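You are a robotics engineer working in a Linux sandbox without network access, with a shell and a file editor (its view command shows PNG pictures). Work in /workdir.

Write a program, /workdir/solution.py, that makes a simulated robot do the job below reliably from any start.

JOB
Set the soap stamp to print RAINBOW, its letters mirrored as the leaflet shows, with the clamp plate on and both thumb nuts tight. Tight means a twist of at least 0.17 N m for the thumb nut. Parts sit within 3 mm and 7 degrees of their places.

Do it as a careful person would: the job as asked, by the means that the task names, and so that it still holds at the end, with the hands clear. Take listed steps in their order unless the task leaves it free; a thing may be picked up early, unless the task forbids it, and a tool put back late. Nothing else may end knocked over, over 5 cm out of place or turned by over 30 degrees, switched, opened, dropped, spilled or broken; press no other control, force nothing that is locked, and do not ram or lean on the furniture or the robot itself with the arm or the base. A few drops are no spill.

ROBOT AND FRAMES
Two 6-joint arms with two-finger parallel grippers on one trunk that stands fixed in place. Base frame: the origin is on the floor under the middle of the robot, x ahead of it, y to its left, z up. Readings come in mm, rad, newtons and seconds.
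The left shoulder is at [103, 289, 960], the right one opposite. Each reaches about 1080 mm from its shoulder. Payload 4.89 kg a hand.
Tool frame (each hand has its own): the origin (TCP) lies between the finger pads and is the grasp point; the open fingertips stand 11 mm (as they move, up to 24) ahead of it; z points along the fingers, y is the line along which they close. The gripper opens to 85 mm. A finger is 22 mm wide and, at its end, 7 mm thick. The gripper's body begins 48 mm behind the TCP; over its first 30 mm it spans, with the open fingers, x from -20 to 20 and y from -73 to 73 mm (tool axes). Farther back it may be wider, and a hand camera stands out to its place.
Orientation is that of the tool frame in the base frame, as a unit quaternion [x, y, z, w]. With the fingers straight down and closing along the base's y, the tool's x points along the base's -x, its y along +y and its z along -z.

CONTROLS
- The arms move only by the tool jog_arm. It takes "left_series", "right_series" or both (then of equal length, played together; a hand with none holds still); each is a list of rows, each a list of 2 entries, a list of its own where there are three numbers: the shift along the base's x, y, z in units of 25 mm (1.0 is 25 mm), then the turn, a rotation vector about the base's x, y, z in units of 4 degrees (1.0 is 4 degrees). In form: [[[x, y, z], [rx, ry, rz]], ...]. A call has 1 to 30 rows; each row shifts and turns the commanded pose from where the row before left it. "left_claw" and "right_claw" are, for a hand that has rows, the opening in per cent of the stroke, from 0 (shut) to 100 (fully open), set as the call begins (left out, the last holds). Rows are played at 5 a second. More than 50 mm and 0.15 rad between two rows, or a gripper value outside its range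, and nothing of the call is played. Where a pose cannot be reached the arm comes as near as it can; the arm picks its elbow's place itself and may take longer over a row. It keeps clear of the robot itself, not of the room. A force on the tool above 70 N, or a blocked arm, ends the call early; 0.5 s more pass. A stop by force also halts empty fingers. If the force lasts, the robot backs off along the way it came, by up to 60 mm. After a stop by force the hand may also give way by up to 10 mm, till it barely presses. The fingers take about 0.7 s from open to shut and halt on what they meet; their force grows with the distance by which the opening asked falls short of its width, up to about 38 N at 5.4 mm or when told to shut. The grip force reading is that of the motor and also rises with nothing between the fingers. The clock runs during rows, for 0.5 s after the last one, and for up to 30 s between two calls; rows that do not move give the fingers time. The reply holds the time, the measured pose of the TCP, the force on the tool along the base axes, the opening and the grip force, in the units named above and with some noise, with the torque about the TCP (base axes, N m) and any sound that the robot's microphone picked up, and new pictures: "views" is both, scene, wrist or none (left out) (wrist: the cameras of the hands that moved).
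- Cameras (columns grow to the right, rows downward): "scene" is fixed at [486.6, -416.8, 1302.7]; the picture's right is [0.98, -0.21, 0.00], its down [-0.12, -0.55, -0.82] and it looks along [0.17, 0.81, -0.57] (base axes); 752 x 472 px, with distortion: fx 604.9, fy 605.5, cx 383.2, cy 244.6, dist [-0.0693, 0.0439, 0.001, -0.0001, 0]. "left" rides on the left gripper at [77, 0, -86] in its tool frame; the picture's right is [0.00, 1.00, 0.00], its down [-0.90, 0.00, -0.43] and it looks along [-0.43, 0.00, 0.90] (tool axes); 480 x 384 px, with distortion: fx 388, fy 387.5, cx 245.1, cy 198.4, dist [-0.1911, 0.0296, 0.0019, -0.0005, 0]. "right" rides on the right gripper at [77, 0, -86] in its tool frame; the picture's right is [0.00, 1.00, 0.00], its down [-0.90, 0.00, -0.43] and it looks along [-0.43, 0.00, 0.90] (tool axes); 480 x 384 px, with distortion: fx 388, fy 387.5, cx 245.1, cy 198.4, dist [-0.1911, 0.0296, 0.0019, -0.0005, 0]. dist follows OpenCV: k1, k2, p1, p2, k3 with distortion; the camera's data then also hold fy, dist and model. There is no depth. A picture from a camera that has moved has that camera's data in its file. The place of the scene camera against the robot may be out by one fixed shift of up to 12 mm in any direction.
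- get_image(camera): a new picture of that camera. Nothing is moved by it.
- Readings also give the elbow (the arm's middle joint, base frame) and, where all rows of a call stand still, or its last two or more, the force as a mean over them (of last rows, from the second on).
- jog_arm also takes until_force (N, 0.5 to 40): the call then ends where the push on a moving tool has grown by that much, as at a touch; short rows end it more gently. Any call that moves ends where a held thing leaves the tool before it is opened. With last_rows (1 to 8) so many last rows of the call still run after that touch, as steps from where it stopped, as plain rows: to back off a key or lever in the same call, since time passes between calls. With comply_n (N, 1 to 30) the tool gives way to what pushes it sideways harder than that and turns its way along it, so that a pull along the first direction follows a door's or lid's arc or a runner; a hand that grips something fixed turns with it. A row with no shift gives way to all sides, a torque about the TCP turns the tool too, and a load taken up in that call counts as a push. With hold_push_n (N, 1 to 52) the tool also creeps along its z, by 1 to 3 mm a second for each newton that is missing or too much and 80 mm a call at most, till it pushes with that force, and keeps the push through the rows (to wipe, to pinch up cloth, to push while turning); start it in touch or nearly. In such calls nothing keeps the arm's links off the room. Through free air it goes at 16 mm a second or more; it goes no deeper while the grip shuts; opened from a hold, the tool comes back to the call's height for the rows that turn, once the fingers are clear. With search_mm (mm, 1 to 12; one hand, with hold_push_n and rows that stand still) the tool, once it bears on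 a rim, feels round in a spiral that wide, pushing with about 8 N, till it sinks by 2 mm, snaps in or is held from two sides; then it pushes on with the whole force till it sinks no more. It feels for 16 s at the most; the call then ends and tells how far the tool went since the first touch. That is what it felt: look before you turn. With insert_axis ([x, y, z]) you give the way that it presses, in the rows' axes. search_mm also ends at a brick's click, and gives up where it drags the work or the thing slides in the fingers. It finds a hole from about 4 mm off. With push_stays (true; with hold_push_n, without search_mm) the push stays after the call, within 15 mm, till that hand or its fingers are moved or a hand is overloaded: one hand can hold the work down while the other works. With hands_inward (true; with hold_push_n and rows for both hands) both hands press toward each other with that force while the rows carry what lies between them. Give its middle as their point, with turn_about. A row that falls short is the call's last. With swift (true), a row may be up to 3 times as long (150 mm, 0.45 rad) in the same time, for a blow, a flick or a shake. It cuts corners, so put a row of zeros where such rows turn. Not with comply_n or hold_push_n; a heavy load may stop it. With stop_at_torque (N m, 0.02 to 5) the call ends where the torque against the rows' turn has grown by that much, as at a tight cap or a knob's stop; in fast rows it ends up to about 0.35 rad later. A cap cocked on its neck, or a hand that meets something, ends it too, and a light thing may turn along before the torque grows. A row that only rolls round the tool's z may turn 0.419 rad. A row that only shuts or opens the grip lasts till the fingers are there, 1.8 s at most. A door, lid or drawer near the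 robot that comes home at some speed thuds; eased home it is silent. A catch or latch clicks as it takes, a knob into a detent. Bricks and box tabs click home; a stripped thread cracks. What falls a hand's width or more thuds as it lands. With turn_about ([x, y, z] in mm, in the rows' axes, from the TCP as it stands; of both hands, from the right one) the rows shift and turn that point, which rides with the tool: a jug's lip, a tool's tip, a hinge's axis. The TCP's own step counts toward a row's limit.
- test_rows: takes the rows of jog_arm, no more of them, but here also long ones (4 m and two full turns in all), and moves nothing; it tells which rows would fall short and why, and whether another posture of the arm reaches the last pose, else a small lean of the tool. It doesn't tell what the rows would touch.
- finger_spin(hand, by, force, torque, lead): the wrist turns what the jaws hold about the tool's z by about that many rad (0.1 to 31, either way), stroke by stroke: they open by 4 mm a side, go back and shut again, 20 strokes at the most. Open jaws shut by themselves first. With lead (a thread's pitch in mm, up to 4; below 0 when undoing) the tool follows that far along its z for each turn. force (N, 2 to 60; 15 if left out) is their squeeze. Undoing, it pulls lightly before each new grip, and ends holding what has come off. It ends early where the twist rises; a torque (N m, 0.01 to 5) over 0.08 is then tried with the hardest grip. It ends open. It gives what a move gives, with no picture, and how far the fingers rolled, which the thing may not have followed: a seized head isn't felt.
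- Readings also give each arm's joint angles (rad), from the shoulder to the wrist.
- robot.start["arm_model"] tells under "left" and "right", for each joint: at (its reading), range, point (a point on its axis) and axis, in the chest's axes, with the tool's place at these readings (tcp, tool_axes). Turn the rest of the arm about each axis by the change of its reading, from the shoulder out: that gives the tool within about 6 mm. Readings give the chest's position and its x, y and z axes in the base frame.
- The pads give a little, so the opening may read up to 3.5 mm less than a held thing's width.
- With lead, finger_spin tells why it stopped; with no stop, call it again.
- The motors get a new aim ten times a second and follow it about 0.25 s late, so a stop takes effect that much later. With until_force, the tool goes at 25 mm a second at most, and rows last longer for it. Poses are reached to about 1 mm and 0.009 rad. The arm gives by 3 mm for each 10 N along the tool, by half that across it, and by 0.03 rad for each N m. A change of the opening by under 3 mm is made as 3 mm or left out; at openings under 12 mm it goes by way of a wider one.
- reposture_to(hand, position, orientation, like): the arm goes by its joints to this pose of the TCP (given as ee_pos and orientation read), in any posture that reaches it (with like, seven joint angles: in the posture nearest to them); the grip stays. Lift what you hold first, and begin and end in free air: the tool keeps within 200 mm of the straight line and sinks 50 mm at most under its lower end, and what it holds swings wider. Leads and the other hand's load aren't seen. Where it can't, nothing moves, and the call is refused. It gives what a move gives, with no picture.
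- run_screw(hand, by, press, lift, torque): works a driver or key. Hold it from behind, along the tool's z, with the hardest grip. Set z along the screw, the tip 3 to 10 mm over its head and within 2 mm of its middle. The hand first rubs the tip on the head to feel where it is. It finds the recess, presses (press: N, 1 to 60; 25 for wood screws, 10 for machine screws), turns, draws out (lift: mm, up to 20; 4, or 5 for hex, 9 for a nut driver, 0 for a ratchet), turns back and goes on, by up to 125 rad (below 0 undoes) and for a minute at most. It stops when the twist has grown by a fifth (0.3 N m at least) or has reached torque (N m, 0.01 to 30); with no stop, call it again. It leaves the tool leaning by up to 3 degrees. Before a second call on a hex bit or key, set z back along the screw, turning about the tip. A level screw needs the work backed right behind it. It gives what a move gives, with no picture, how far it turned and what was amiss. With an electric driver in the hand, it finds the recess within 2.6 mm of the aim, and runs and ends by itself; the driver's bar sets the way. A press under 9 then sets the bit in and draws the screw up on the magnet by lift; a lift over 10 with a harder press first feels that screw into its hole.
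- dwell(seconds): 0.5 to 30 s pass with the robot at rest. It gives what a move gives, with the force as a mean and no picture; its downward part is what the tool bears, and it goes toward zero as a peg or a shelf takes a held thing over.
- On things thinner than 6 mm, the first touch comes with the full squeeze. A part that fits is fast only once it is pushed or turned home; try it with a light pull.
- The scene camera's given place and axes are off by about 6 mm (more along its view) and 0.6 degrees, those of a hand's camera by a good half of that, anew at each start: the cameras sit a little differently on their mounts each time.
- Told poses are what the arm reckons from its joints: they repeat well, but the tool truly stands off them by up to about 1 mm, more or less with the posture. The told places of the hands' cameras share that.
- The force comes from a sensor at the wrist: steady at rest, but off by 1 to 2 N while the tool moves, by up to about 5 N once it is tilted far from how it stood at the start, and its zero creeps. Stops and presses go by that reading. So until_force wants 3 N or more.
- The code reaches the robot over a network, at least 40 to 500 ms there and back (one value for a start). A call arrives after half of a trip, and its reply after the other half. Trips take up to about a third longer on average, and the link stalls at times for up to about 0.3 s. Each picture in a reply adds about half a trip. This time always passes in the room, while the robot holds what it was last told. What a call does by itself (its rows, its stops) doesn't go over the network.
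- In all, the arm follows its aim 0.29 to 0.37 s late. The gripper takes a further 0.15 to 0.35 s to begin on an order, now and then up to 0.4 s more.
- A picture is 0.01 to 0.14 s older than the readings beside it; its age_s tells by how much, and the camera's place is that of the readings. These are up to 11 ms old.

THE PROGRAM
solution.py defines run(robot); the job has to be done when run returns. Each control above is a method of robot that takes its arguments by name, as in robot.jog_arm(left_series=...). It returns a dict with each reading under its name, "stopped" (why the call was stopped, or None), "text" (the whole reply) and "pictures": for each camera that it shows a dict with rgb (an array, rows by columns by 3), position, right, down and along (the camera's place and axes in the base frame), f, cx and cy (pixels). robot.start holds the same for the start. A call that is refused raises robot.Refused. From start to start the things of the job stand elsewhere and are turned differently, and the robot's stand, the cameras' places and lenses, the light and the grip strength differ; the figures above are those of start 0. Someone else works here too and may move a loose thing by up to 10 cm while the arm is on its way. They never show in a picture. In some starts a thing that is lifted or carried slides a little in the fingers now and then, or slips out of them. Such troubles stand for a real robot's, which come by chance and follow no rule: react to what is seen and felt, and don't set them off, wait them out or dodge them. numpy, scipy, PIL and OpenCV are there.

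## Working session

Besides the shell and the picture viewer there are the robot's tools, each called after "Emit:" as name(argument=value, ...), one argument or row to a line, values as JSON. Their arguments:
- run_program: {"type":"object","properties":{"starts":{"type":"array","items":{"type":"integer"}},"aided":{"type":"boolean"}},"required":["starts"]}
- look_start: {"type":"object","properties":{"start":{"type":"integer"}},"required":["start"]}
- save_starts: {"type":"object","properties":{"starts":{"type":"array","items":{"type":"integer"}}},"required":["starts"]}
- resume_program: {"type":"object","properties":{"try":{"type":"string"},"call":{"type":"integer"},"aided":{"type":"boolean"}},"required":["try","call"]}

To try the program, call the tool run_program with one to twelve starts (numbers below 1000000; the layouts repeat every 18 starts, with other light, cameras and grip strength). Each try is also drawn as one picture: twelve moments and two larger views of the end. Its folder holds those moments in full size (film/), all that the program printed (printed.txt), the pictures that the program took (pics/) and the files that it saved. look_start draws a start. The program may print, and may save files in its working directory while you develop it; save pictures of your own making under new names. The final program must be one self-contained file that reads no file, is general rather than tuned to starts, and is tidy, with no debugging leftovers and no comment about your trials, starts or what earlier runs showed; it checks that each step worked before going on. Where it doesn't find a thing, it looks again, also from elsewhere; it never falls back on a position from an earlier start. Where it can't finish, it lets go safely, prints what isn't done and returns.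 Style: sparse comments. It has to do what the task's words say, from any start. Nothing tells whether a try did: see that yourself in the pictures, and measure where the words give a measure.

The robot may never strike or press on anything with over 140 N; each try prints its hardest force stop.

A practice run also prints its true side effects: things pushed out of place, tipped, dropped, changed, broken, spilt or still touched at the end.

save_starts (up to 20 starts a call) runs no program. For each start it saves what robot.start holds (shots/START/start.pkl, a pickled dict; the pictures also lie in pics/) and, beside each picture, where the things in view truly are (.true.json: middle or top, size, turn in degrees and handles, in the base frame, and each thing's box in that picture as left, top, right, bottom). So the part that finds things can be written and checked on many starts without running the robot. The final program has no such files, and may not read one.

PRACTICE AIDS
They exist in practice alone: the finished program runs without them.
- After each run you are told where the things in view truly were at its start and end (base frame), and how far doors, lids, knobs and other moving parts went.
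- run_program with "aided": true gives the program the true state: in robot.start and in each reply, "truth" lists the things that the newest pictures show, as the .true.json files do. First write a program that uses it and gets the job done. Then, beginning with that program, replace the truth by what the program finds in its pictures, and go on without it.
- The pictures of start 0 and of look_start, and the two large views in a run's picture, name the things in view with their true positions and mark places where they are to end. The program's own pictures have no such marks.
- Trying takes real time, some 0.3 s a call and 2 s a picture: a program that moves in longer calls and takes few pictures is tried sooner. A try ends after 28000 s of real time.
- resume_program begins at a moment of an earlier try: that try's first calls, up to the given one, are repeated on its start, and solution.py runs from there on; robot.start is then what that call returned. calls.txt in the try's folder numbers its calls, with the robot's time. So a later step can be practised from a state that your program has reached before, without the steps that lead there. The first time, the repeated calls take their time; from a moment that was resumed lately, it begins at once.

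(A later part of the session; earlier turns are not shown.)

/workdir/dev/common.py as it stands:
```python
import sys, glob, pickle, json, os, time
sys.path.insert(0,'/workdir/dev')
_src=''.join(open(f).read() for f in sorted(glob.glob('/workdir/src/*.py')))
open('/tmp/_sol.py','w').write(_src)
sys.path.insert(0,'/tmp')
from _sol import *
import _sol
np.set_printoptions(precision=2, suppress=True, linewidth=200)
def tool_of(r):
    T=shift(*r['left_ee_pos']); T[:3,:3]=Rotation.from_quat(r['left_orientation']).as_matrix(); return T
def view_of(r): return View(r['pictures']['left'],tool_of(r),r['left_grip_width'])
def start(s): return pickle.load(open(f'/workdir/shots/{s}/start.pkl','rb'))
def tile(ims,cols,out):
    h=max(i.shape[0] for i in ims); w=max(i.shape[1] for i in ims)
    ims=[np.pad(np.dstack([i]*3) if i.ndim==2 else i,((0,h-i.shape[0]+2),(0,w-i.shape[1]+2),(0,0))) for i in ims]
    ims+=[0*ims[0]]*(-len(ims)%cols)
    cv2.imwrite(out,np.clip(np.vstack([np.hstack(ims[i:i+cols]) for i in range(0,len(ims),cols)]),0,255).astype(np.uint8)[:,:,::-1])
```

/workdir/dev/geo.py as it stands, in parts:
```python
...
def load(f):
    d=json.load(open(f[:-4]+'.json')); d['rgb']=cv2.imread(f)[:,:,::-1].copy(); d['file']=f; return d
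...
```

Emit:
run_program(
  starts=[18,19,20,21,22,23,24,25,26,27,28,29],
  aided=true,
)

```text
start 18: the program ran to its end; ended at 73 s after 22 calls; force stops 0; side effects: none; picture: runs/011_start18/film.png
truly, at the start (base frame, mm): stamp holder middle [619.0, 178.0, 758.0], turned -82.0 degrees; w letter block middle [531.0, 442.0, 758.0], turned 104.0 degrees; o letter block middle [729.0, 290.0, 758.0], turned -32.0 degrees; b letter block middle [719.0, 341.0, 758.0], turned -55.0 degrees; n letter block middle [798.0, 347.0, 758.0], turned 70.0 degrees; i letter block middle [591.0, 434.0, 758.0], turned -86.0 degrees; a letter block middle [660.0, 324.0, 758.0], turned 57.0 degrees; r letter block middle [536.0, 153.0, 758.0], turned 180.0 degrees; clamp plate middle [735.0, 136.0, 758.0], turned -95.0 degrees; thumb nut middle [511.0, 291.0, 747.0], turned -178.0 degrees; thumb nut middle [599.0, 498.0, 747.0], turned 111.0 degrees; p letter block middle [543.0, 396.0, 758.0], turned -87.0 degrees; lid middle [767.0, -100.0, 845.0], turned -20.0 degrees; e letter block middle [536.0, 208.0, 758.0], turned -88.0 degrees; lid middle [818.0, -62.0, 845.0], turned -40.0 degrees; purple dye bottle middle [767.0, -100.0, 805.0], turned -20.0 degrees
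truly, at the end (base frame, mm): stamp holder middle [619.0, 178.0, 758.0], turned -82.0 degrees; w letter block middle [531.0, 442.0, 758.0], turned 104.0 degrees; o letter block middle [729.0, 290.0, 758.0], turned -32.0 degrees; n letter block middle [798.0, 347.0, 758.0], turned 70.0 degrees; i letter block middle [591.0, 434.0, 758.0], turned -86.0 degrees; r letter block middle [536.0, 153.0, 758.0], turned 180.0 degrees; clamp plate middle [735.0, 136.0, 758.0], turned -95.0 degrees; thumb nut middle [511.0, 291.0, 747.0], turned -178.0 degrees; e letter block middle [536.0, 208.0, 758.0], turned -88.0 degrees; p letter block middle [543.0, 396.0, 758.0], turned -87.0 degrees; plate rest middle [735.0, 136.0, 747.0], turned -95.0 degrees; lid middle [767.0, -100.0, 845.0], turned -20.0 degrees; purple dye bottle middle [767.0, -100.0, 805.0], turned -20.0 degrees; lid middle [818.0, -62.0, 845.0], turned -40.0 degrees; red dye bottle middle [818.0, -62.0, 805.0], turned -40.0 degrees; lid middle [854.0, -88.0, 845.0], turned -10.0 degrees
room {'top': 740.0, 'tone': -0.03793555125594139, 'right': np.float64(9.0), 'left': np.float64(597.0), 'front': np.float64(477.0), 'back': np.float64(879.0)}

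start 19: the program ran to its end; ended at 82 s after 22 calls; force stops 0; side effects: none; picture: runs/011_start19/film.png
truly, at the start (base frame, mm): stamp holder middle [738.0, 106.0, 758.0], turned -90.0 degrees; w letter block middle [674.0, 110.0, 758.0], turned 6.0 degrees; o letter block middle [641.0, -4.0, 758.0], turned 28.0 degrees; b letter block middle [665.0, 49.0, 758.0], turned -106.0 degrees; n letter block middle [696.0, 391.0, 758.0], turned -102.0 degrees; i letter block middle [827.0, 314.0, 758.0], turned -97.0 degrees; a letter block middle [880.0, 252.0, 758.0], turned 176.0 degrees; r letter block middle [642.0, 254.0, 758.0], turned 169.0 degrees; clamp plate middle [822.0, 125.0, 758.0], turned -98.0 degrees; thumb nut middle [693.0, 286.0, 747.0], turned 120.0 degrees; thumb nut middle [723.0, 342.0, 747.0], turned 70.0 degrees; lid middle [867.0, -150.0, 845.0], turned -20.0 degrees; purple dye bottle middle [867.0, -150.0, 805.0], turned -20.0 degrees; lid middle [918.0, -112.0, 845.0], turned -40.0 degrees; p letter block middle [643.0, 346.0, 758.0], turned -87.0 degrees; red dye bottle middle [918.0, -112.0, 805.0], turned -40.0 degrees
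truly, at the end (base frame, mm): stamp holder middle [738.0, 106.0, 758.0], turned -90.0 degrees; w letter block middle [674.0, 110.0, 758.0], turned 6.0 degrees; o letter block middle [641.0, -4.0, 758.0], turned 28.0 degrees; b letter block middle [665.0, 49.0, 758.0], turned -106.0 degrees; n letter block middle [696.0, 391.0, 758.0], turned -102.0 degrees; i letter block middle [827.0, 314.0, 758.0], turned -97.0 degrees; a letter block middle [880.0, 252.0, 758.0], turned 176.0 degrees; r letter block middle [642.0, 254.0, 758.0], turned 169.0 degrees; clamp plate middle [822.0, 125.0, 758.0], turned -98.0 degrees; thumb nut middle [693.0, 286.0, 747.0], turned 120.0 degrees; thumb nut middle [723.0, 342.0, 747.0], turned 70.0 degrees; e letter block middle [636.0, 158.0, 758.0], turned -88.0 degrees; plate rest middle [822.0, 125.0, 747.0], turned -98.0 degrees; lid middle [867.0, -150.0, 845.0], turned -20.0 degrees; purple dye bottle middle [867.0, -150.0, 805.0], turned -20.0 degrees; lid middle [918.0, -112.0, 845.0], turned -40.0 degrees
room {'top': 740.0, 'tone': 0.009961474686861038, 'right': np.float64(-39.0), 'left': np.float64(552.0), 'front': np.float64(582.0), 'back': np.float64(972.0)}

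start 20: the program ran to its end; ended at 76 s after 22 calls; force stops 0; side effects: none; picture: runs/011_start20/film.png
truly, at the start (base frame, mm): stamp holder middle [719.0, 216.0, 758.0], turned -88.0 degrees; w letter block middle [764.0, 359.0, 758.0], turned 16.0 degrees; o letter block middle [765.0, 484.0, 758.0], turned -3.0 degrees; b letter block middle [681.0, 71.0, 758.0], turned 24.0 degrees; n letter block middle [640.0, 299.0, 758.0], turned -104.0 degrees; i letter block middle [912.0, 109.0, 758.0], turned 89.0 degrees; a letter block middle [717.0, 376.0, 758.0], turned 30.0 degrees; r letter block middle [638.0, 350.0, 758.0], turned -60.0 degrees; clamp plate middle [813.0, 197.0, 758.0], turned -86.0 degrees; thumb nut middle [923.0, 152.0, 747.0], turned 114.0 degrees; thumb nut middle [643.0, 151.0, 747.0], turned -96.0 degrees; p letter block middle [643.0, 396.0, 758.0], turned -87.0 degrees; lid middle [867.0, -100.0, 845.0], turned -20.0 degrees; e letter block middle [636.0, 208.0, 758.0], turned -88.0 degrees; purple dye bottle middle [867.0, -100.0, 805.0], turned -20.0 degrees; lid middle [918.0, -62.0, 845.0], turned -40.0 degrees
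truly, at the end (base frame, mm): stamp holder middle [719.0, 216.0, 758.0], turned -88.0 degrees; w letter block middle [764.0, 359.0, 758.0], turned 16.0 degrees; o letter block middle [765.0, 484.0, 758.0], turned -3.0 degrees; b letter block middle [681.0, 71.0, 758.0], turned 24.0 degrees; n letter block middle [640.0, 299.0, 758.0], turned -104.0 degrees; i letter block middle [912.0, 109.0, 758.0], turned 89.0 degrees; a letter block middle [717.0, 376.0, 758.0], turned 30.0 degrees; clamp plate middle [813.0, 197.0, 758.0], turned -86.0 degrees; thumb nut middle [923.0, 152.0, 747.0], turned 114.0 degrees; thumb nut middle [643.0, 151.0, 747.0], turned -96.0 degrees; e letter block middle [636.0, 208.0, 758.0], turned -88.0 degrees; plate rest middle [813.0, 197.0, 747.0], turned -86.0 degrees; lid middle [867.0, -100.0, 845.0], turned -20.0 degrees; purple dye bottle middle [867.0, -100.0, 805.0], turned -20.0 degrees; lid middle [918.0, -62.0, 845.0], turned -40.0 degrees; red dye bottle middle [918.0, -62.0, 805.0], turned -40.0 degrees
room {'top': 740.0, 'tone': 0.015986600890755653, 'right': np.float64(9.0), 'left': np.float64(591.0), 'front': np.float64(582.0), 'back': np.float64(978.0)}

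start 21: the program ran to its end; ended at 70 s after 22 calls; force stops 0; side effects: none; picture: runs/011_start21/film.png
truly, at the start (base frame, mm): stamp holder middle [704.0, 161.0, 758.0], turned -89.0 degrees; w letter block middle [623.0, 194.0, 758.0], turned -169.0 degrees; o letter block middle [694.0, 16.0, 758.0], turned 163.0 degrees; b letter block middle [631.0, 289.0, 758.0], turned -152.0 degrees; n letter block middle [827.0, 276.0, 758.0], turned -172.0 degrees; i letter block middle [647.0, 492.0, 758.0], turned 145.0 degrees; a letter block middle [782.0, 298.0, 758.0], turned 152.0 degrees; r letter block middle [789.0, 251.0, 758.0], turned -83.0 degrees; clamp plate middle [811.0, 111.0, 758.0], turned -91.0 degrees; thumb nut middle [662.0, 391.0, 747.0], turned -32.0 degrees; thumb nut middle [623.0, 22.0, 747.0], turned 16.0 degrees; lid middle [867.0, -150.0, 845.0], turned -20.0 degrees; purple dye bottle middle [867.0, -150.0, 805.0], turned -20.0 degrees; lid middle [918.0, -112.0, 845.0], turned -40.0 degrees; lid middle [954.0, -138.0, 845.0], turned -10.0 degrees; red dye bottle middle [918.0, -112.0, 805.0], turned -40.0 degrees
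truly, at the end (base frame, mm): stamp holder middle [704.0, 161.0, 758.0], turned -89.0 degrees; w letter block middle [623.0, 194.0, 758.0], turned -169.0 degrees; o letter block middle [694.0, 16.0, 758.0], turned 163.0 degrees; b letter block middle [631.0, 289.0, 758.0], turned -152.0 degrees; n letter block middle [827.0, 276.0, 758.0], turned -172.0 degrees; i letter block middle [647.0, 492.0, 758.0], turned 145.0 degrees; r letter block middle [789.0, 251.0, 758.0], turned -83.0 degrees; clamp plate middle [811.0, 111.0, 758.0], turned -91.0 degrees; thumb nut middle [623.0, 22.0, 747.0], turned 16.0 degrees; e letter block middle [636.0, 158.0, 758.0], turned -88.0 degrees; plate rest middle [811.0, 111.0, 747.0], turned -91.0 degrees; lid middle [867.0, -150.0, 845.0], turned -20.0 degrees; purple dye bottle middle [867.0, -150.0, 805.0], turned -20.0 degrees; lid middle [918.0, -112.0, 845.0], turned -40.0 degrees; red dye bottle middle [918.0, -112.0, 805.0], turned -40.0 degrees; leaflet middle [1033.0, 250.0, 873.0], turned -93.0 degrees
room {'top': 740.0, 'tone': -0.0552443265914917, 'right': np.float64(-36.0), 'left': np.float64(546.0), 'front': np.float64(579.0), 'back': np.float64(930.0)}

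start 22: the program ran to its end; ended at 71 s after 22 calls; force stops 0; side effects: none; picture: runs/011_start22/film.png
truly, at the start (base frame, mm): stamp holder middle [722.0, 144.0, 758.0], turned -81.0 degrees; w letter block middle [829.0, 284.0, 758.0], turned 144.0 degrees; o letter block middle [621.0, 289.0, 758.0], turned 174.0 degrees; b letter block middle [709.0, -3.0, 758.0], turned 32.0 degrees; n letter block middle [854.0, 207.0, 758.0], turned 159.0 degrees; i letter block middle [742.0, 362.0, 758.0], turned -171.0 degrees; a letter block middle [837.0, 381.0, 758.0], turned 15.0 degrees; r letter block middle [661.0, 299.0, 758.0], turned -110.0 degrees; clamp plate middle [831.0, 55.0, 758.0], turned -95.0 degrees; thumb nut middle [633.0, 225.0, 747.0], turned -76.0 degrees; thumb nut middle [629.0, 431.0, 747.0], turned -48.0 degrees; e letter block middle [636.0, 158.0, 758.0], turned -88.0 degrees; p letter block middle [643.0, 346.0, 758.0], turned -87.0 degrees; lid middle [867.0, -150.0, 845.0], turned -20.0 degrees; plate rest middle [831.0, 55.0, 747.0], turned -95.0 degrees; purple dye bottle middle [867.0, -150.0, 805.0], turned -20.0 degrees
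truly, at the end (base frame, mm): stamp holder middle [722.0, 144.0, 758.0], turned -81.0 degrees; w letter block middle [829.0, 284.0, 758.0], turned 144.0 degrees; o letter block middle [621.0, 289.0, 758.0], turned 174.0 degrees; b letter block middle [709.0, -3.0, 758.0], turned 32.0 degrees; n letter block middle [854.0, 207.0, 758.0], turned 159.0 degrees; i letter block middle [742.0, 362.0, 758.0], turned -171.0 degrees; r letter block middle [661.0, 299.0, 758.0], turned -110.0 degrees; clamp plate middle [831.0, 55.0, 758.0], turned -95.0 degrees; thumb nut middle [633.0, 225.0, 747.0], turned -76.0 degrees; thumb nut middle [629.0, 431.0, 747.0], turned -48.0 degrees; p letter block middle [643.0, 346.0, 758.0], turned -87.0 degrees; e letter block middle [636.0, 158.0, 758.0], turned -88.0 degrees; plate rest middle [831.0, 55.0, 747.0], turned -95.0 degrees; leaflet middle [1049.0, 288.0, 873.0], turned -106.0 degrees
room {'top': 740.0, 'tone': -0.1230521947145462, 'right': np.float64(-60.0), 'left': np.float64(555.0), 'front': np.float64(585.0), 'back': np.float64(930.0)}

start 23: the program ran to its end; ended at 85 s after 22 calls; force stops 0; side effects: none; picture: runs/011_start23/film.png
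truly, at the start (base frame, mm): stamp holder middle [776.0, 241.0, 758.0], turned -82.0 degrees; w letter block middle [690.0, 378.0, 758.0], turned 92.0 degrees; o letter block middle [689.0, 109.0, 758.0], turned 13.0 degrees; b letter block middle [863.0, 401.0, 758.0], turned 78.0 degrees; n letter block middle [852.0, 324.0, 758.0], turned -83.0 degrees; i letter block middle [771.0, 408.0, 758.0], turned 43.0 degrees; a letter block middle [905.0, 357.0, 758.0], turned 139.0 degrees; r letter block middle [678.0, 68.0, 758.0], turned 94.0 degrees; clamp plate middle [866.0, 194.0, 758.0], turned -95.0 degrees; thumb nut middle [842.0, 537.0, 747.0], turned 157.0 degrees; thumb nut middle [778.0, 474.0, 747.0], turned 25.0 degrees; p letter block middle [693.0, 446.0, 758.0], turned -87.0 degrees; e letter block middle [686.0, 258.0, 758.0], turned -88.0 degrees; lid middle [917.0, -50.0, 845.0], turned -20.0 degrees; purple dye bottle middle [917.0, -50.0, 805.0], turned -20.0 degrees
truly, at the end (base frame, mm): stamp holder middle [776.0, 241.0, 758.0], turned -82.0 degrees; w letter block middle [690.0, 378.0, 758.0], turned 92.0 degrees; o letter block middle [689.0, 109.0, 758.0], turned 13.0 degrees; n letter block middle [852.0, 324.0, 758.0], turned -83.0 degrees; i letter block middle [771.0, 408.0, 758.0], turned 43.0 degrees; a letter block middle [905.0, 357.0, 758.0], turned 139.0 degrees; r letter block middle [678.0, 68.0, 758.0], turned 94.0 degrees; clamp plate middle [866.0, 194.0, 758.0], turned -95.0 degrees; e letter block middle [686.0, 258.0, 758.0], turned -88.0 degrees; plate rest middle [866.0, 194.0, 747.0], turned -95.0 degrees; lid middle [917.0, -50.0, 845.0], turned -20.0 degrees; purple dye bottle middle [917.0, -50.0, 805.0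], turned -20.0 degrees; lid middle [968.0, -12.0, 845.0], turned -40.0 degrees; red dye bottle middle [968.0, -12.0, 805.0], turned -40.0 degrees; leaflet middle [1093.0, 354.0, 873.0], turned -95.0 degrees; lid middle [1004.0, -38.0, 845.0], turned -10.0 degrees
room {'top': 740.0, 'tone': -0.02731899917125702, 'right': np.float64(66.0), 'left': np.float64(642.0), 'front': np.float64(633.0), 'back': np.float64(987.0)}

start 24: the program ran to its end; ended at 77 s after 22 calls; force stops 0; side effects: none; picture: runs/011_start24/film.png
truly, at the start (base frame, mm): stamp holder middle [619.0, 230.0, 758.0], turned -87.0 degrees; w letter block middle [734.0, 323.0, 758.0], turned 160.0 degrees; o letter block middle [539.0, 178.0, 758.0], turned -115.0 degrees; b letter block middle [545.0, 332.0, 758.0], turned -157.0 degrees; n letter block middle [633.0, 586.0, 758.0], turned 25.0 degrees; i letter block middle [525.0, 220.0, 758.0], turned 148.0 degrees; a letter block middle [733.0, 382.0, 758.0], turned 5.0 degrees; r letter block middle [806.0, 196.0, 758.0], turned 121.0 degrees; clamp plate middle [712.0, 158.0, 758.0], turned -101.0 degrees; thumb nut middle [561.0, 515.0, 747.0], turned 165.0 degrees; thumb nut middle [639.0, 484.0, 747.0], turned -40.0 degrees; lid middle [767.0, -50.0, 845.0], turned -20.0 degrees; p letter block middle [543.0, 446.0, 758.0], turned -87.0 degrees; lid middle [818.0, -12.0, 845.0], turned -40.0 degrees; purple dye bottle middle [767.0, -50.0, 805.0], turned -20.0 degrees; lid middle [854.0, -38.0, 845.0], turned -10.0 degrees
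truly, at the end (base frame, mm): stamp holder middle [619.0, 230.0, 758.0], turned -87.0 degrees; w letter block middle [734.0, 323.0, 758.0], turned 160.0 degrees; o letter block middle [539.0, 178.0, 758.0], turned -115.0 degrees; b letter block middle [545.0, 332.0, 758.0], turned -157.0 degrees; n letter block middle [633.0, 586.0, 758.0], turned 25.0 degrees; i letter block middle [525.0, 220.0, 758.0], turned 148.0 degrees; a letter block middle [733.0, 382.0, 758.0], turned 5.0 degrees; r letter block middle [806.0, 196.0, 758.0], turned 121.0 degrees; clamp plate middle [712.0, 158.0, 758.0], turned -101.0 degrees; thumb nut middle [639.0, 484.0, 747.0], turned -40.0 degrees; e letter block middle [536.0, 258.0, 758.0], turned -88.0 degrees; plate rest middle [712.0, 158.0, 747.0], turned -101.0 degrees; lid middle [767.0, -50.0, 845.0], turned -20.0 degrees; purple dye bottle middle [767.0, -50.0, 805.0], turned -20.0 degrees; lid middle [818.0, -12.0, 845.0], turned -40.0 degrees; red dye bottle middle [818.0, -12.0, 805.0], turned -40.0 degrees
room {'top': 740.0, 'tone': -0.046019308269023895, 'right': np.float64(42.0), 'left': np.float64(645.0), 'front': np.float64(480.0), 'back': np.float64(852.0)}

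start 25: the program ran to its end; ended at 73 s after 22 calls; force stops 0; side effects: none; picture: runs/011_start25/film.png
truly, at the start (base frame, mm): stamp holder middle [735.0, 230.0, 758.0], turned -86.0 degrees; w letter block middle [888.0, 268.0, 758.0], turned 0.0 degrees; o letter block middle [624.0, 377.0, 758.0], turned -65.0 degrees; b letter block middle [597.0, 83.0, 758.0], turned 139.0 degrees; n letter block middle [860.0, 443.0, 758.0], turned -66.0 degrees; i letter block middle [670.0, 207.0, 758.0], turned 53.0 degrees; a letter block middle [782.0, 485.0, 758.0], turned -116.0 degrees; r letter block middle [893.0, 176.0, 758.0], turned 36.0 degrees; clamp plate middle [822.0, 243.0, 758.0], turned -90.0 degrees; thumb nut middle [790.0, 435.0, 747.0], turned -131.0 degrees; thumb nut middle [698.0, 377.0, 747.0], turned 154.0 degrees; p letter block middle [643.0, 446.0, 758.0], turned -87.0 degrees; lid middle [867.0, -50.0, 845.0], turned -20.0 degrees; e letter block middle [636.0, 258.0, 758.0], turned -88.0 degrees; purple dye bottle middle [867.0, -50.0, 805.0], turned -20.0 degrees; lid middle [918.0, -12.0, 845.0], turned -40.0 degrees
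truly, at the end (base frame, mm): stamp holder middle [735.0, 230.0, 758.0], turned -86.0 degrees; w letter block middle [888.0, 268.0, 758.0], turned 0.0 degrees; b letter block middle [597.0, 83.0, 758.0], turned 139.0 degrees; n letter block middle [860.0, 443.0, 758.0], turned -66.0 degrees; i letter block middle [670.0, 207.0, 758.0], turned 53.0 degrees; a letter block middle [782.0, 485.0, 758.0], turned -116.0 degrees; r letter block middle [893.0, 176.0, 758.0], turned 36.0 degrees; clamp plate middle [822.0, 243.0, 758.0], turned -90.0 degrees; thumb nut middle [790.0, 435.0, 747.0], turned -131.0 degrees; thumb nut middle [698.0, 377.0, 747.0], turned 154.0 degrees; e letter block middle [636.0, 258.0, 758.0], turned -88.0 degrees; plate rest middle [822.0, 243.0, 747.0], turned -90.0 degrees; lid middle [867.0, -50.0, 845.0], turned -20.0 degrees; purple dye bottle middle [867.0, -50.0, 805.0], turned -20.0 degrees; lid middle [918.0, -12.0, 845.0], turned -40.0 degrees; red dye bottle middle [918.0, -12.0, 805.0], turned -40.0 degrees
room {'top': 740.0, 'tone': -0.12561732530593872, 'right': np.float64(60.0), 'left': np.float64(651.0), 'front': np.float64(582.0), 'back': np.float64(972.0)}

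start 26: the program ran to its end; ended at 75 s after 22 calls; force stops 0; side effects: none; picture: runs/011_start26/film.png
truly, at the start (base frame, mm): stamp holder middle [715.0, 135.0, 758.0], turned -91.0 degrees; w letter block middle [832.0, 363.0, 758.0], turned 98.0 degrees; o letter block middle [676.0, 431.0, 758.0], turned 130.0 degrees; b letter block middle [644.0, 200.0, 758.0], turned 32.0 degrees; n letter block middle [801.0, 309.0, 758.0], turned -43.0 degrees; i letter block middle [642.0, 63.0, 758.0], turned 157.0 degrees; a letter block middle [657.0, 297.0, 758.0], turned -12.0 degrees; r letter block middle [812.0, -3.0, 758.0], turned 175.0 degrees; clamp plate middle [853.0, 135.0, 758.0], turned -66.0 degrees; thumb nut middle [612.0, 106.0, 747.0], turned -99.0 degrees; thumb nut middle [854.0, 281.0, 747.0], turned -21.0 degrees; p letter block middle [643.0, 346.0, 758.0], turned -87.0 degrees; e letter block middle [636.0, 158.0, 758.0], turned -88.0 degrees; lid middle [867.0, -150.0, 845.0], turned -20.0 degrees; purple dye bottle middle [867.0, -150.0, 805.0], turned -20.0 degrees; lid middle [918.0, -112.0, 845.0], turned -40.0 degrees
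truly, at the end (base frame, mm): stamp holder middle [715.0, 135.0, 758.0], turned -91.0 degrees; w letter block middle [832.0, 363.0, 758.0], turned 98.0 degrees; b letter block middle [644.0, 200.0, 758.0], turned 32.0 degrees; n letter block middle [801.0, 309.0, 758.0], turned -43.0 degrees; i letter block middle [642.0, 63.0, 758.0], turned 157.0 degrees; r letter block middle [812.0, -3.0, 758.0], turned 175.0 degrees; clamp plate middle [853.0, 135.0, 758.0], turned -66.0 degrees; thumb nut middle [612.0, 106.0, 747.0], turned -99.0 degrees; thumb nut middle [854.0, 281.0, 747.0], turned -21.0 degrees; e letter block middle [636.0, 158.0, 758.0], turned -88.0 degrees; plate rest middle [853.0, 135.0, 747.0], turned -66.0 degrees; lid middle [867.0, -150.0, 845.0], turned -20.0 degrees; purple dye bottle middle [867.0, -150.0, 805.0], turned -20.0 degrees; lid middle [918.0, -112.0, 845.0], turned -40.0 degrees; red dye bottle middle [918.0, -112.0, 805.0], turned -40.0 degrees; leaflet middle [1051.0, 197.0, 873.0], turned -88.0 degrees
room {'top': 740.0, 'tone': -0.1515030562877655, 'right': np.float64(-36.0), 'left': np.float64(540.0), 'front': np.float64(582.0), 'back': np.float64(948.0)}

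start 27: the program ran to its end; ended at 77 s after 22 calls; force stops 0; side effects: none; picture: runs/011_start27/film.png
truly, at the start (base frame, mm): stamp holder middle [825.0, 125.0, 758.0], turned -90.0 degrees; w letter block middle [711.0, 448.0, 758.0], turned 20.0 degrees; o letter block middle [881.0, 240.0, 758.0], turned -9.0 degrees; b letter block middle [736.0, 27.0, 758.0], turned 86.0 degrees; n letter block middle [842.0, 322.0, 758.0], turned 166.0 degrees; i letter block middle [723.0, 120.0, 758.0], turned -107.0 degrees; a letter block middle [694.0, 357.0, 758.0], turned 93.0 degrees; r letter block middle [739.0, 72.0, 758.0], turned 74.0 degrees; clamp plate middle [945.0, 93.0, 758.0], turned -88.0 degrees; thumb nut middle [897.0, 389.0, 747.0], turned -175.0 degrees; thumb nut middle [931.0, 230.0, 747.0], turned -106.0 degrees; e letter block middle [736.0, 158.0, 758.0], turned -88.0 degrees; lid middle [967.0, -150.0, 845.0], turned -20.0 degrees
truly, at the end (base frame, mm): stamp holder middle [825.0, 125.0, 758.0], turned -90.0 degrees; w letter block middle [711.0, 448.0, 758.0], turned 20.0 degrees; o letter block middle [881.0, 240.0, 758.0], turned -9.0 degrees; b letter block middle [736.0, 27.0, 758.0], turned 86.0 degrees; n letter block middle [842.0, 322.0, 758.0], turned 166.0 degrees; i letter block middle [723.0, 120.0, 758.0], turned -107.0 degrees; a letter block middle [694.0, 357.0, 758.0], turned 93.0 degrees; r letter block middle [739.0, 72.0, 758.0], turned 74.0 degrees; clamp plate middle [945.0, 93.0, 758.0], turned -88.0 degrees; thumb nut middle [897.0, 389.0, 747.0], turned -175.0 degrees; thumb nut middle [931.0, 230.0, 747.0], turned -106.0 degrees; p letter block middle [743.0, 346.0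, 758.0], turned -87.0 degrees; e letter block middle [736.0, 158.0, 758.0], turned -88.0 degrees; plate rest middle [945.0, 93.0, 747.0], turned -88.0 degrees; leaflet middle [1159.0, 225.0, 873.0], turned -101.0 degrees
room {'top': 740.0, 'tone': -0.05339188128709793, 'right': np.float64(-33.0), 'left': np.float64(546.0), 'front': np.float64(681.0), 'back': np.float64(1047.0)}

start 28: the program ran to its end; ended at 69 s after 22 calls; force stops 0; side effects: none; picture: runs/011_start28/film.png
truly, at the start (base frame, mm): stamp holder middle [724.0, 168.0, 758.0], turned -89.0 degrees; w letter block middle [618.0, 309.0, 758.0], turned -116.0 degrees; o letter block middle [624.0, 71.0, 758.0], turned -102.0 degrees; b letter block middle [711.0, 342.0, 758.0], turned -149.0 degrees; n letter block middle [754.0, 542.0, 758.0], turned 6.0 degrees; i letter block middle [628.0, 111.0, 758.0], turned -165.0 degrees; a letter block middle [651.0, 450.0, 758.0], turned -81.0 degrees; r letter block middle [633.0, 152.0, 758.0], turned 180.0 degrees; clamp plate middle [806.0, 155.0, 758.0], turned -88.0 degrees; thumb nut middle [747.0, 389.0, 747.0], turned 104.0 degrees; thumb nut middle [696.0, 26.0, 747.0], turned -111.0 degrees; p letter block middle [643.0, 396.0, 758.0], turned -87.0 degrees; lid middle [867.0, -100.0, 845.0], turned -20.0 degrees; e letter block middle [636.0, 208.0, 758.0], turned -88.0 degrees; purple dye bottle middle [867.0, -100.0, 805.0], turned -20.0 degrees; lid middle [918.0, -62.0, 845.0], turned -40.0 degrees
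truly, at the end (base frame, mm): stamp holder middle [724.0, 168.0, 758.0], turned -89.0 degrees; w letter block middle [651.0, 247.0, 758.0], turned -120.0 degrees; o letter block middle [624.0, 71.0, 758.0], turned -102.0 degrees; b letter block middle [711.0, 342.0, 758.0], turned -149.0 degrees; n letter block middle [754.0, 542.0, 758.0], turned 6.0 degrees; i letter block middle [628.0, 111.0, 758.0], turned -165.0 degrees; r letter block middle [633.0, 152.0, 758.0], turned 180.0 degrees; clamp plate middle [806.0, 155.0, 758.0], turned -88.0 degrees; thumb nut middle [747.0, 389.0, 747.0], turned 104.0 degrees; thumb nut middle [696.0, 26.0, 747.0], turned -111.0 degrees; e letter block middle [636.0, 208.0, 758.0], turned -88.0 degrees; plate rest middle [806.0, 155.0, 747.0], turned -88.0 degrees; lid middle [867.0, -100.0, 845.0], turned -20.0 degrees; purple dye bottle middle [867.0, -100.0, 805.0], turned -20.0 degrees; lid middle [918.0, -62.0, 845.0], turned -40.0 degrees; red dye bottle middle [918.0, -62.0, 805.0], turned -40.0 degrees
room {'top': 740.0, 'tone': -0.04724782705307007, 'right': np.float64(12.0), 'left': np.float64(603.0), 'front': np.float64(588.0), 'back': np.float64(918.0)}

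start 29: the program ran to its end; ended at 84 s after 22 calls; force stops 0; side effects: none; picture: runs/011_start29/film.png
truly, at the start (base frame, mm): stamp holder middle [703.0, 391.0, 758.0], turned 116.0 degrees; w letter block middle [535.0, 409.0, 758.0], turned 93.0 degrees; o letter block middle [611.0, 156.0, 758.0], turned -86.0 degrees; b letter block middle [783.0, 183.0, 758.0], turned -176.0 degrees; n letter block middle [535.0, 254.0, 758.0], turned -114.0 degrees; i letter block middle [597.0, 349.0, 758.0], turned -84.0 degrees; a letter block middle [622.0, 69.0, 758.0], turned 10.0 degrees; r letter block middle [640.0, -17.0, 758.0], turned 179.0 degrees; clamp plate middle [720.0, 126.0, 758.0], turned -82.0 degrees; thumb nut middle [556.0, 40.0, 747.0], turned -4.0 degrees; thumb nut middle [575.0, 205.0, 747.0], turned 90.0 degrees; lid middle [767.0, -150.0, 845.0], turned -20.0 degrees; lid middle [818.0, -112.0, 845.0], turned -40.0 degrees; p letter block middle [543.0, 346.0, 758.0], turned -87.0 degrees; purple dye bottle middle [767.0, -150.0, 805.0], turned -20.0 degrees; red dye bottle middle [818.0, -112.0, 805.0], turned -40.0 degrees
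truly, at the end (base frame, mm): stamp holder middle [703.0, 391.0, 758.0], turned 116.0 degrees; o letter block middle [611.0, 156.0, 758.0], turned -86.0 degrees; b letter block middle [783.0, 183.0, 758.0], turned -176.0 degrees; n letter block middle [535.0, 254.0, 758.0], turned -114.0 degrees; a letter block middle [622.0, 69.0, 758.0], turned 10.0 degrees; r letter block middle [640.0, -17.0, 758.0], turned 179.0 degrees; clamp plate middle [720.0, 126.0, 758.0], turned -82.0 degrees; thumb nut middle [556.0, 40.0, 747.0], turned -4.0 degrees; thumb nut middle [575.0, 205.0, 747.0], turned 90.0 degrees; e letter block middle [536.0, 158.0, 758.0], turned -88.0 degrees; plate rest middle [720.0, 126.0, 747.0], turned -82.0 degrees; lid middle [767.0, -150.0, 845.0], turned -20.0 degrees; purple dye bottle middle [767.0, -150.0, 805.0], turned -20.0 degrees; lid middle [818.0, -112.0, 845.0], turned -40.0 degrees; red dye bottle middle [818.0, -112.0, 805.0], turned -40.0 degrees; lid middle [854.0, -138.0, 845.0], turned -10.0 degrees
room {'top': 740.0, 'tone': -0.028846602886915207, 'right': np.float64(-39.0), 'left': np.float64(543.0), 'front': np.float64(486.0), 'back': np.float64(845.4)}
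```

```bash
cd /workdir; ls runs; ls runs/010_start17; cat runs/010_start17/calls.txt | cut -c1-200 | head -30
```

```text
002_start1
003_start0
004_start0
005_start0
006_start0
007_start0
008_start0
009_start0
010_start17
011_start18
011_start19
011_start20
011_start21
011_start22
011_start23
011_start24
011_start25
011_start26
011_start27
011_start28
011_start29
calls.txt
film
film.png
log.pkl
pics
printed.txt
solution.py
1 3.7 s jog_arm
2 5.7 s jog_arm
3 7.8 s jog_arm
4 9.9 s jog_arm
5 12.1 s jog_arm
6 14.2 s jog_arm
7 16.3 s jog_arm
8 20.9 s jog_arm
9 24.6 s jog_arm
10 28.4 s jog_arm
11 31.4 s jog_arm
12 34.5 s jog_arm
13 38.8 s jog_arm
14 42.9 s jog_arm
15 46.2 s jog_arm
16 48.9 s jog_arm
17 51.8 s jog_arm
18 56.3 s jog_arm
19 61.2 s jog_arm
20 65.5 s jog_arm
21 67.4 s jog_arm
22 69.7 s jog_arm
```

```bash
cd /workdir; cat >> dev/common.py <<'E'
def log(run):
    d=glob.glob(f'/workdir/runs/{run}*')[0] if not os.path.isdir(f'/workdir/runs/{run}') else f'/workdir/runs/{run}'
    L=pickle.load(open(d+'/log.pkl','rb'))
    for i,r in enumerate(L):
        r['i']=i
        for p in r['pictures'].values(): p['rgb']=cv2.imdecode(p['rgb'],1)
    return L
def pics(L): return [r for r in L if r['pictures']]
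DATA=['010_start17']+[f'011_start{s}' for s in range(18,30)]
def bright(rgb): return np.clip(rgb*(105/np.median(rgb)),0,255)
E
cat > dev/t2.py <<'E'
from common import *
ims=[]
for run in ('011_start22','011_start27'):
    P=pics(log(run))
    ims+=[cv2.resize(view_of(r).rgb,None,fx=.8,fy=.8) for r in P[1:11]]
tile(ims,5,'view/a.png')
E
python3 dev/t2.py
```

```text
(no output)
```

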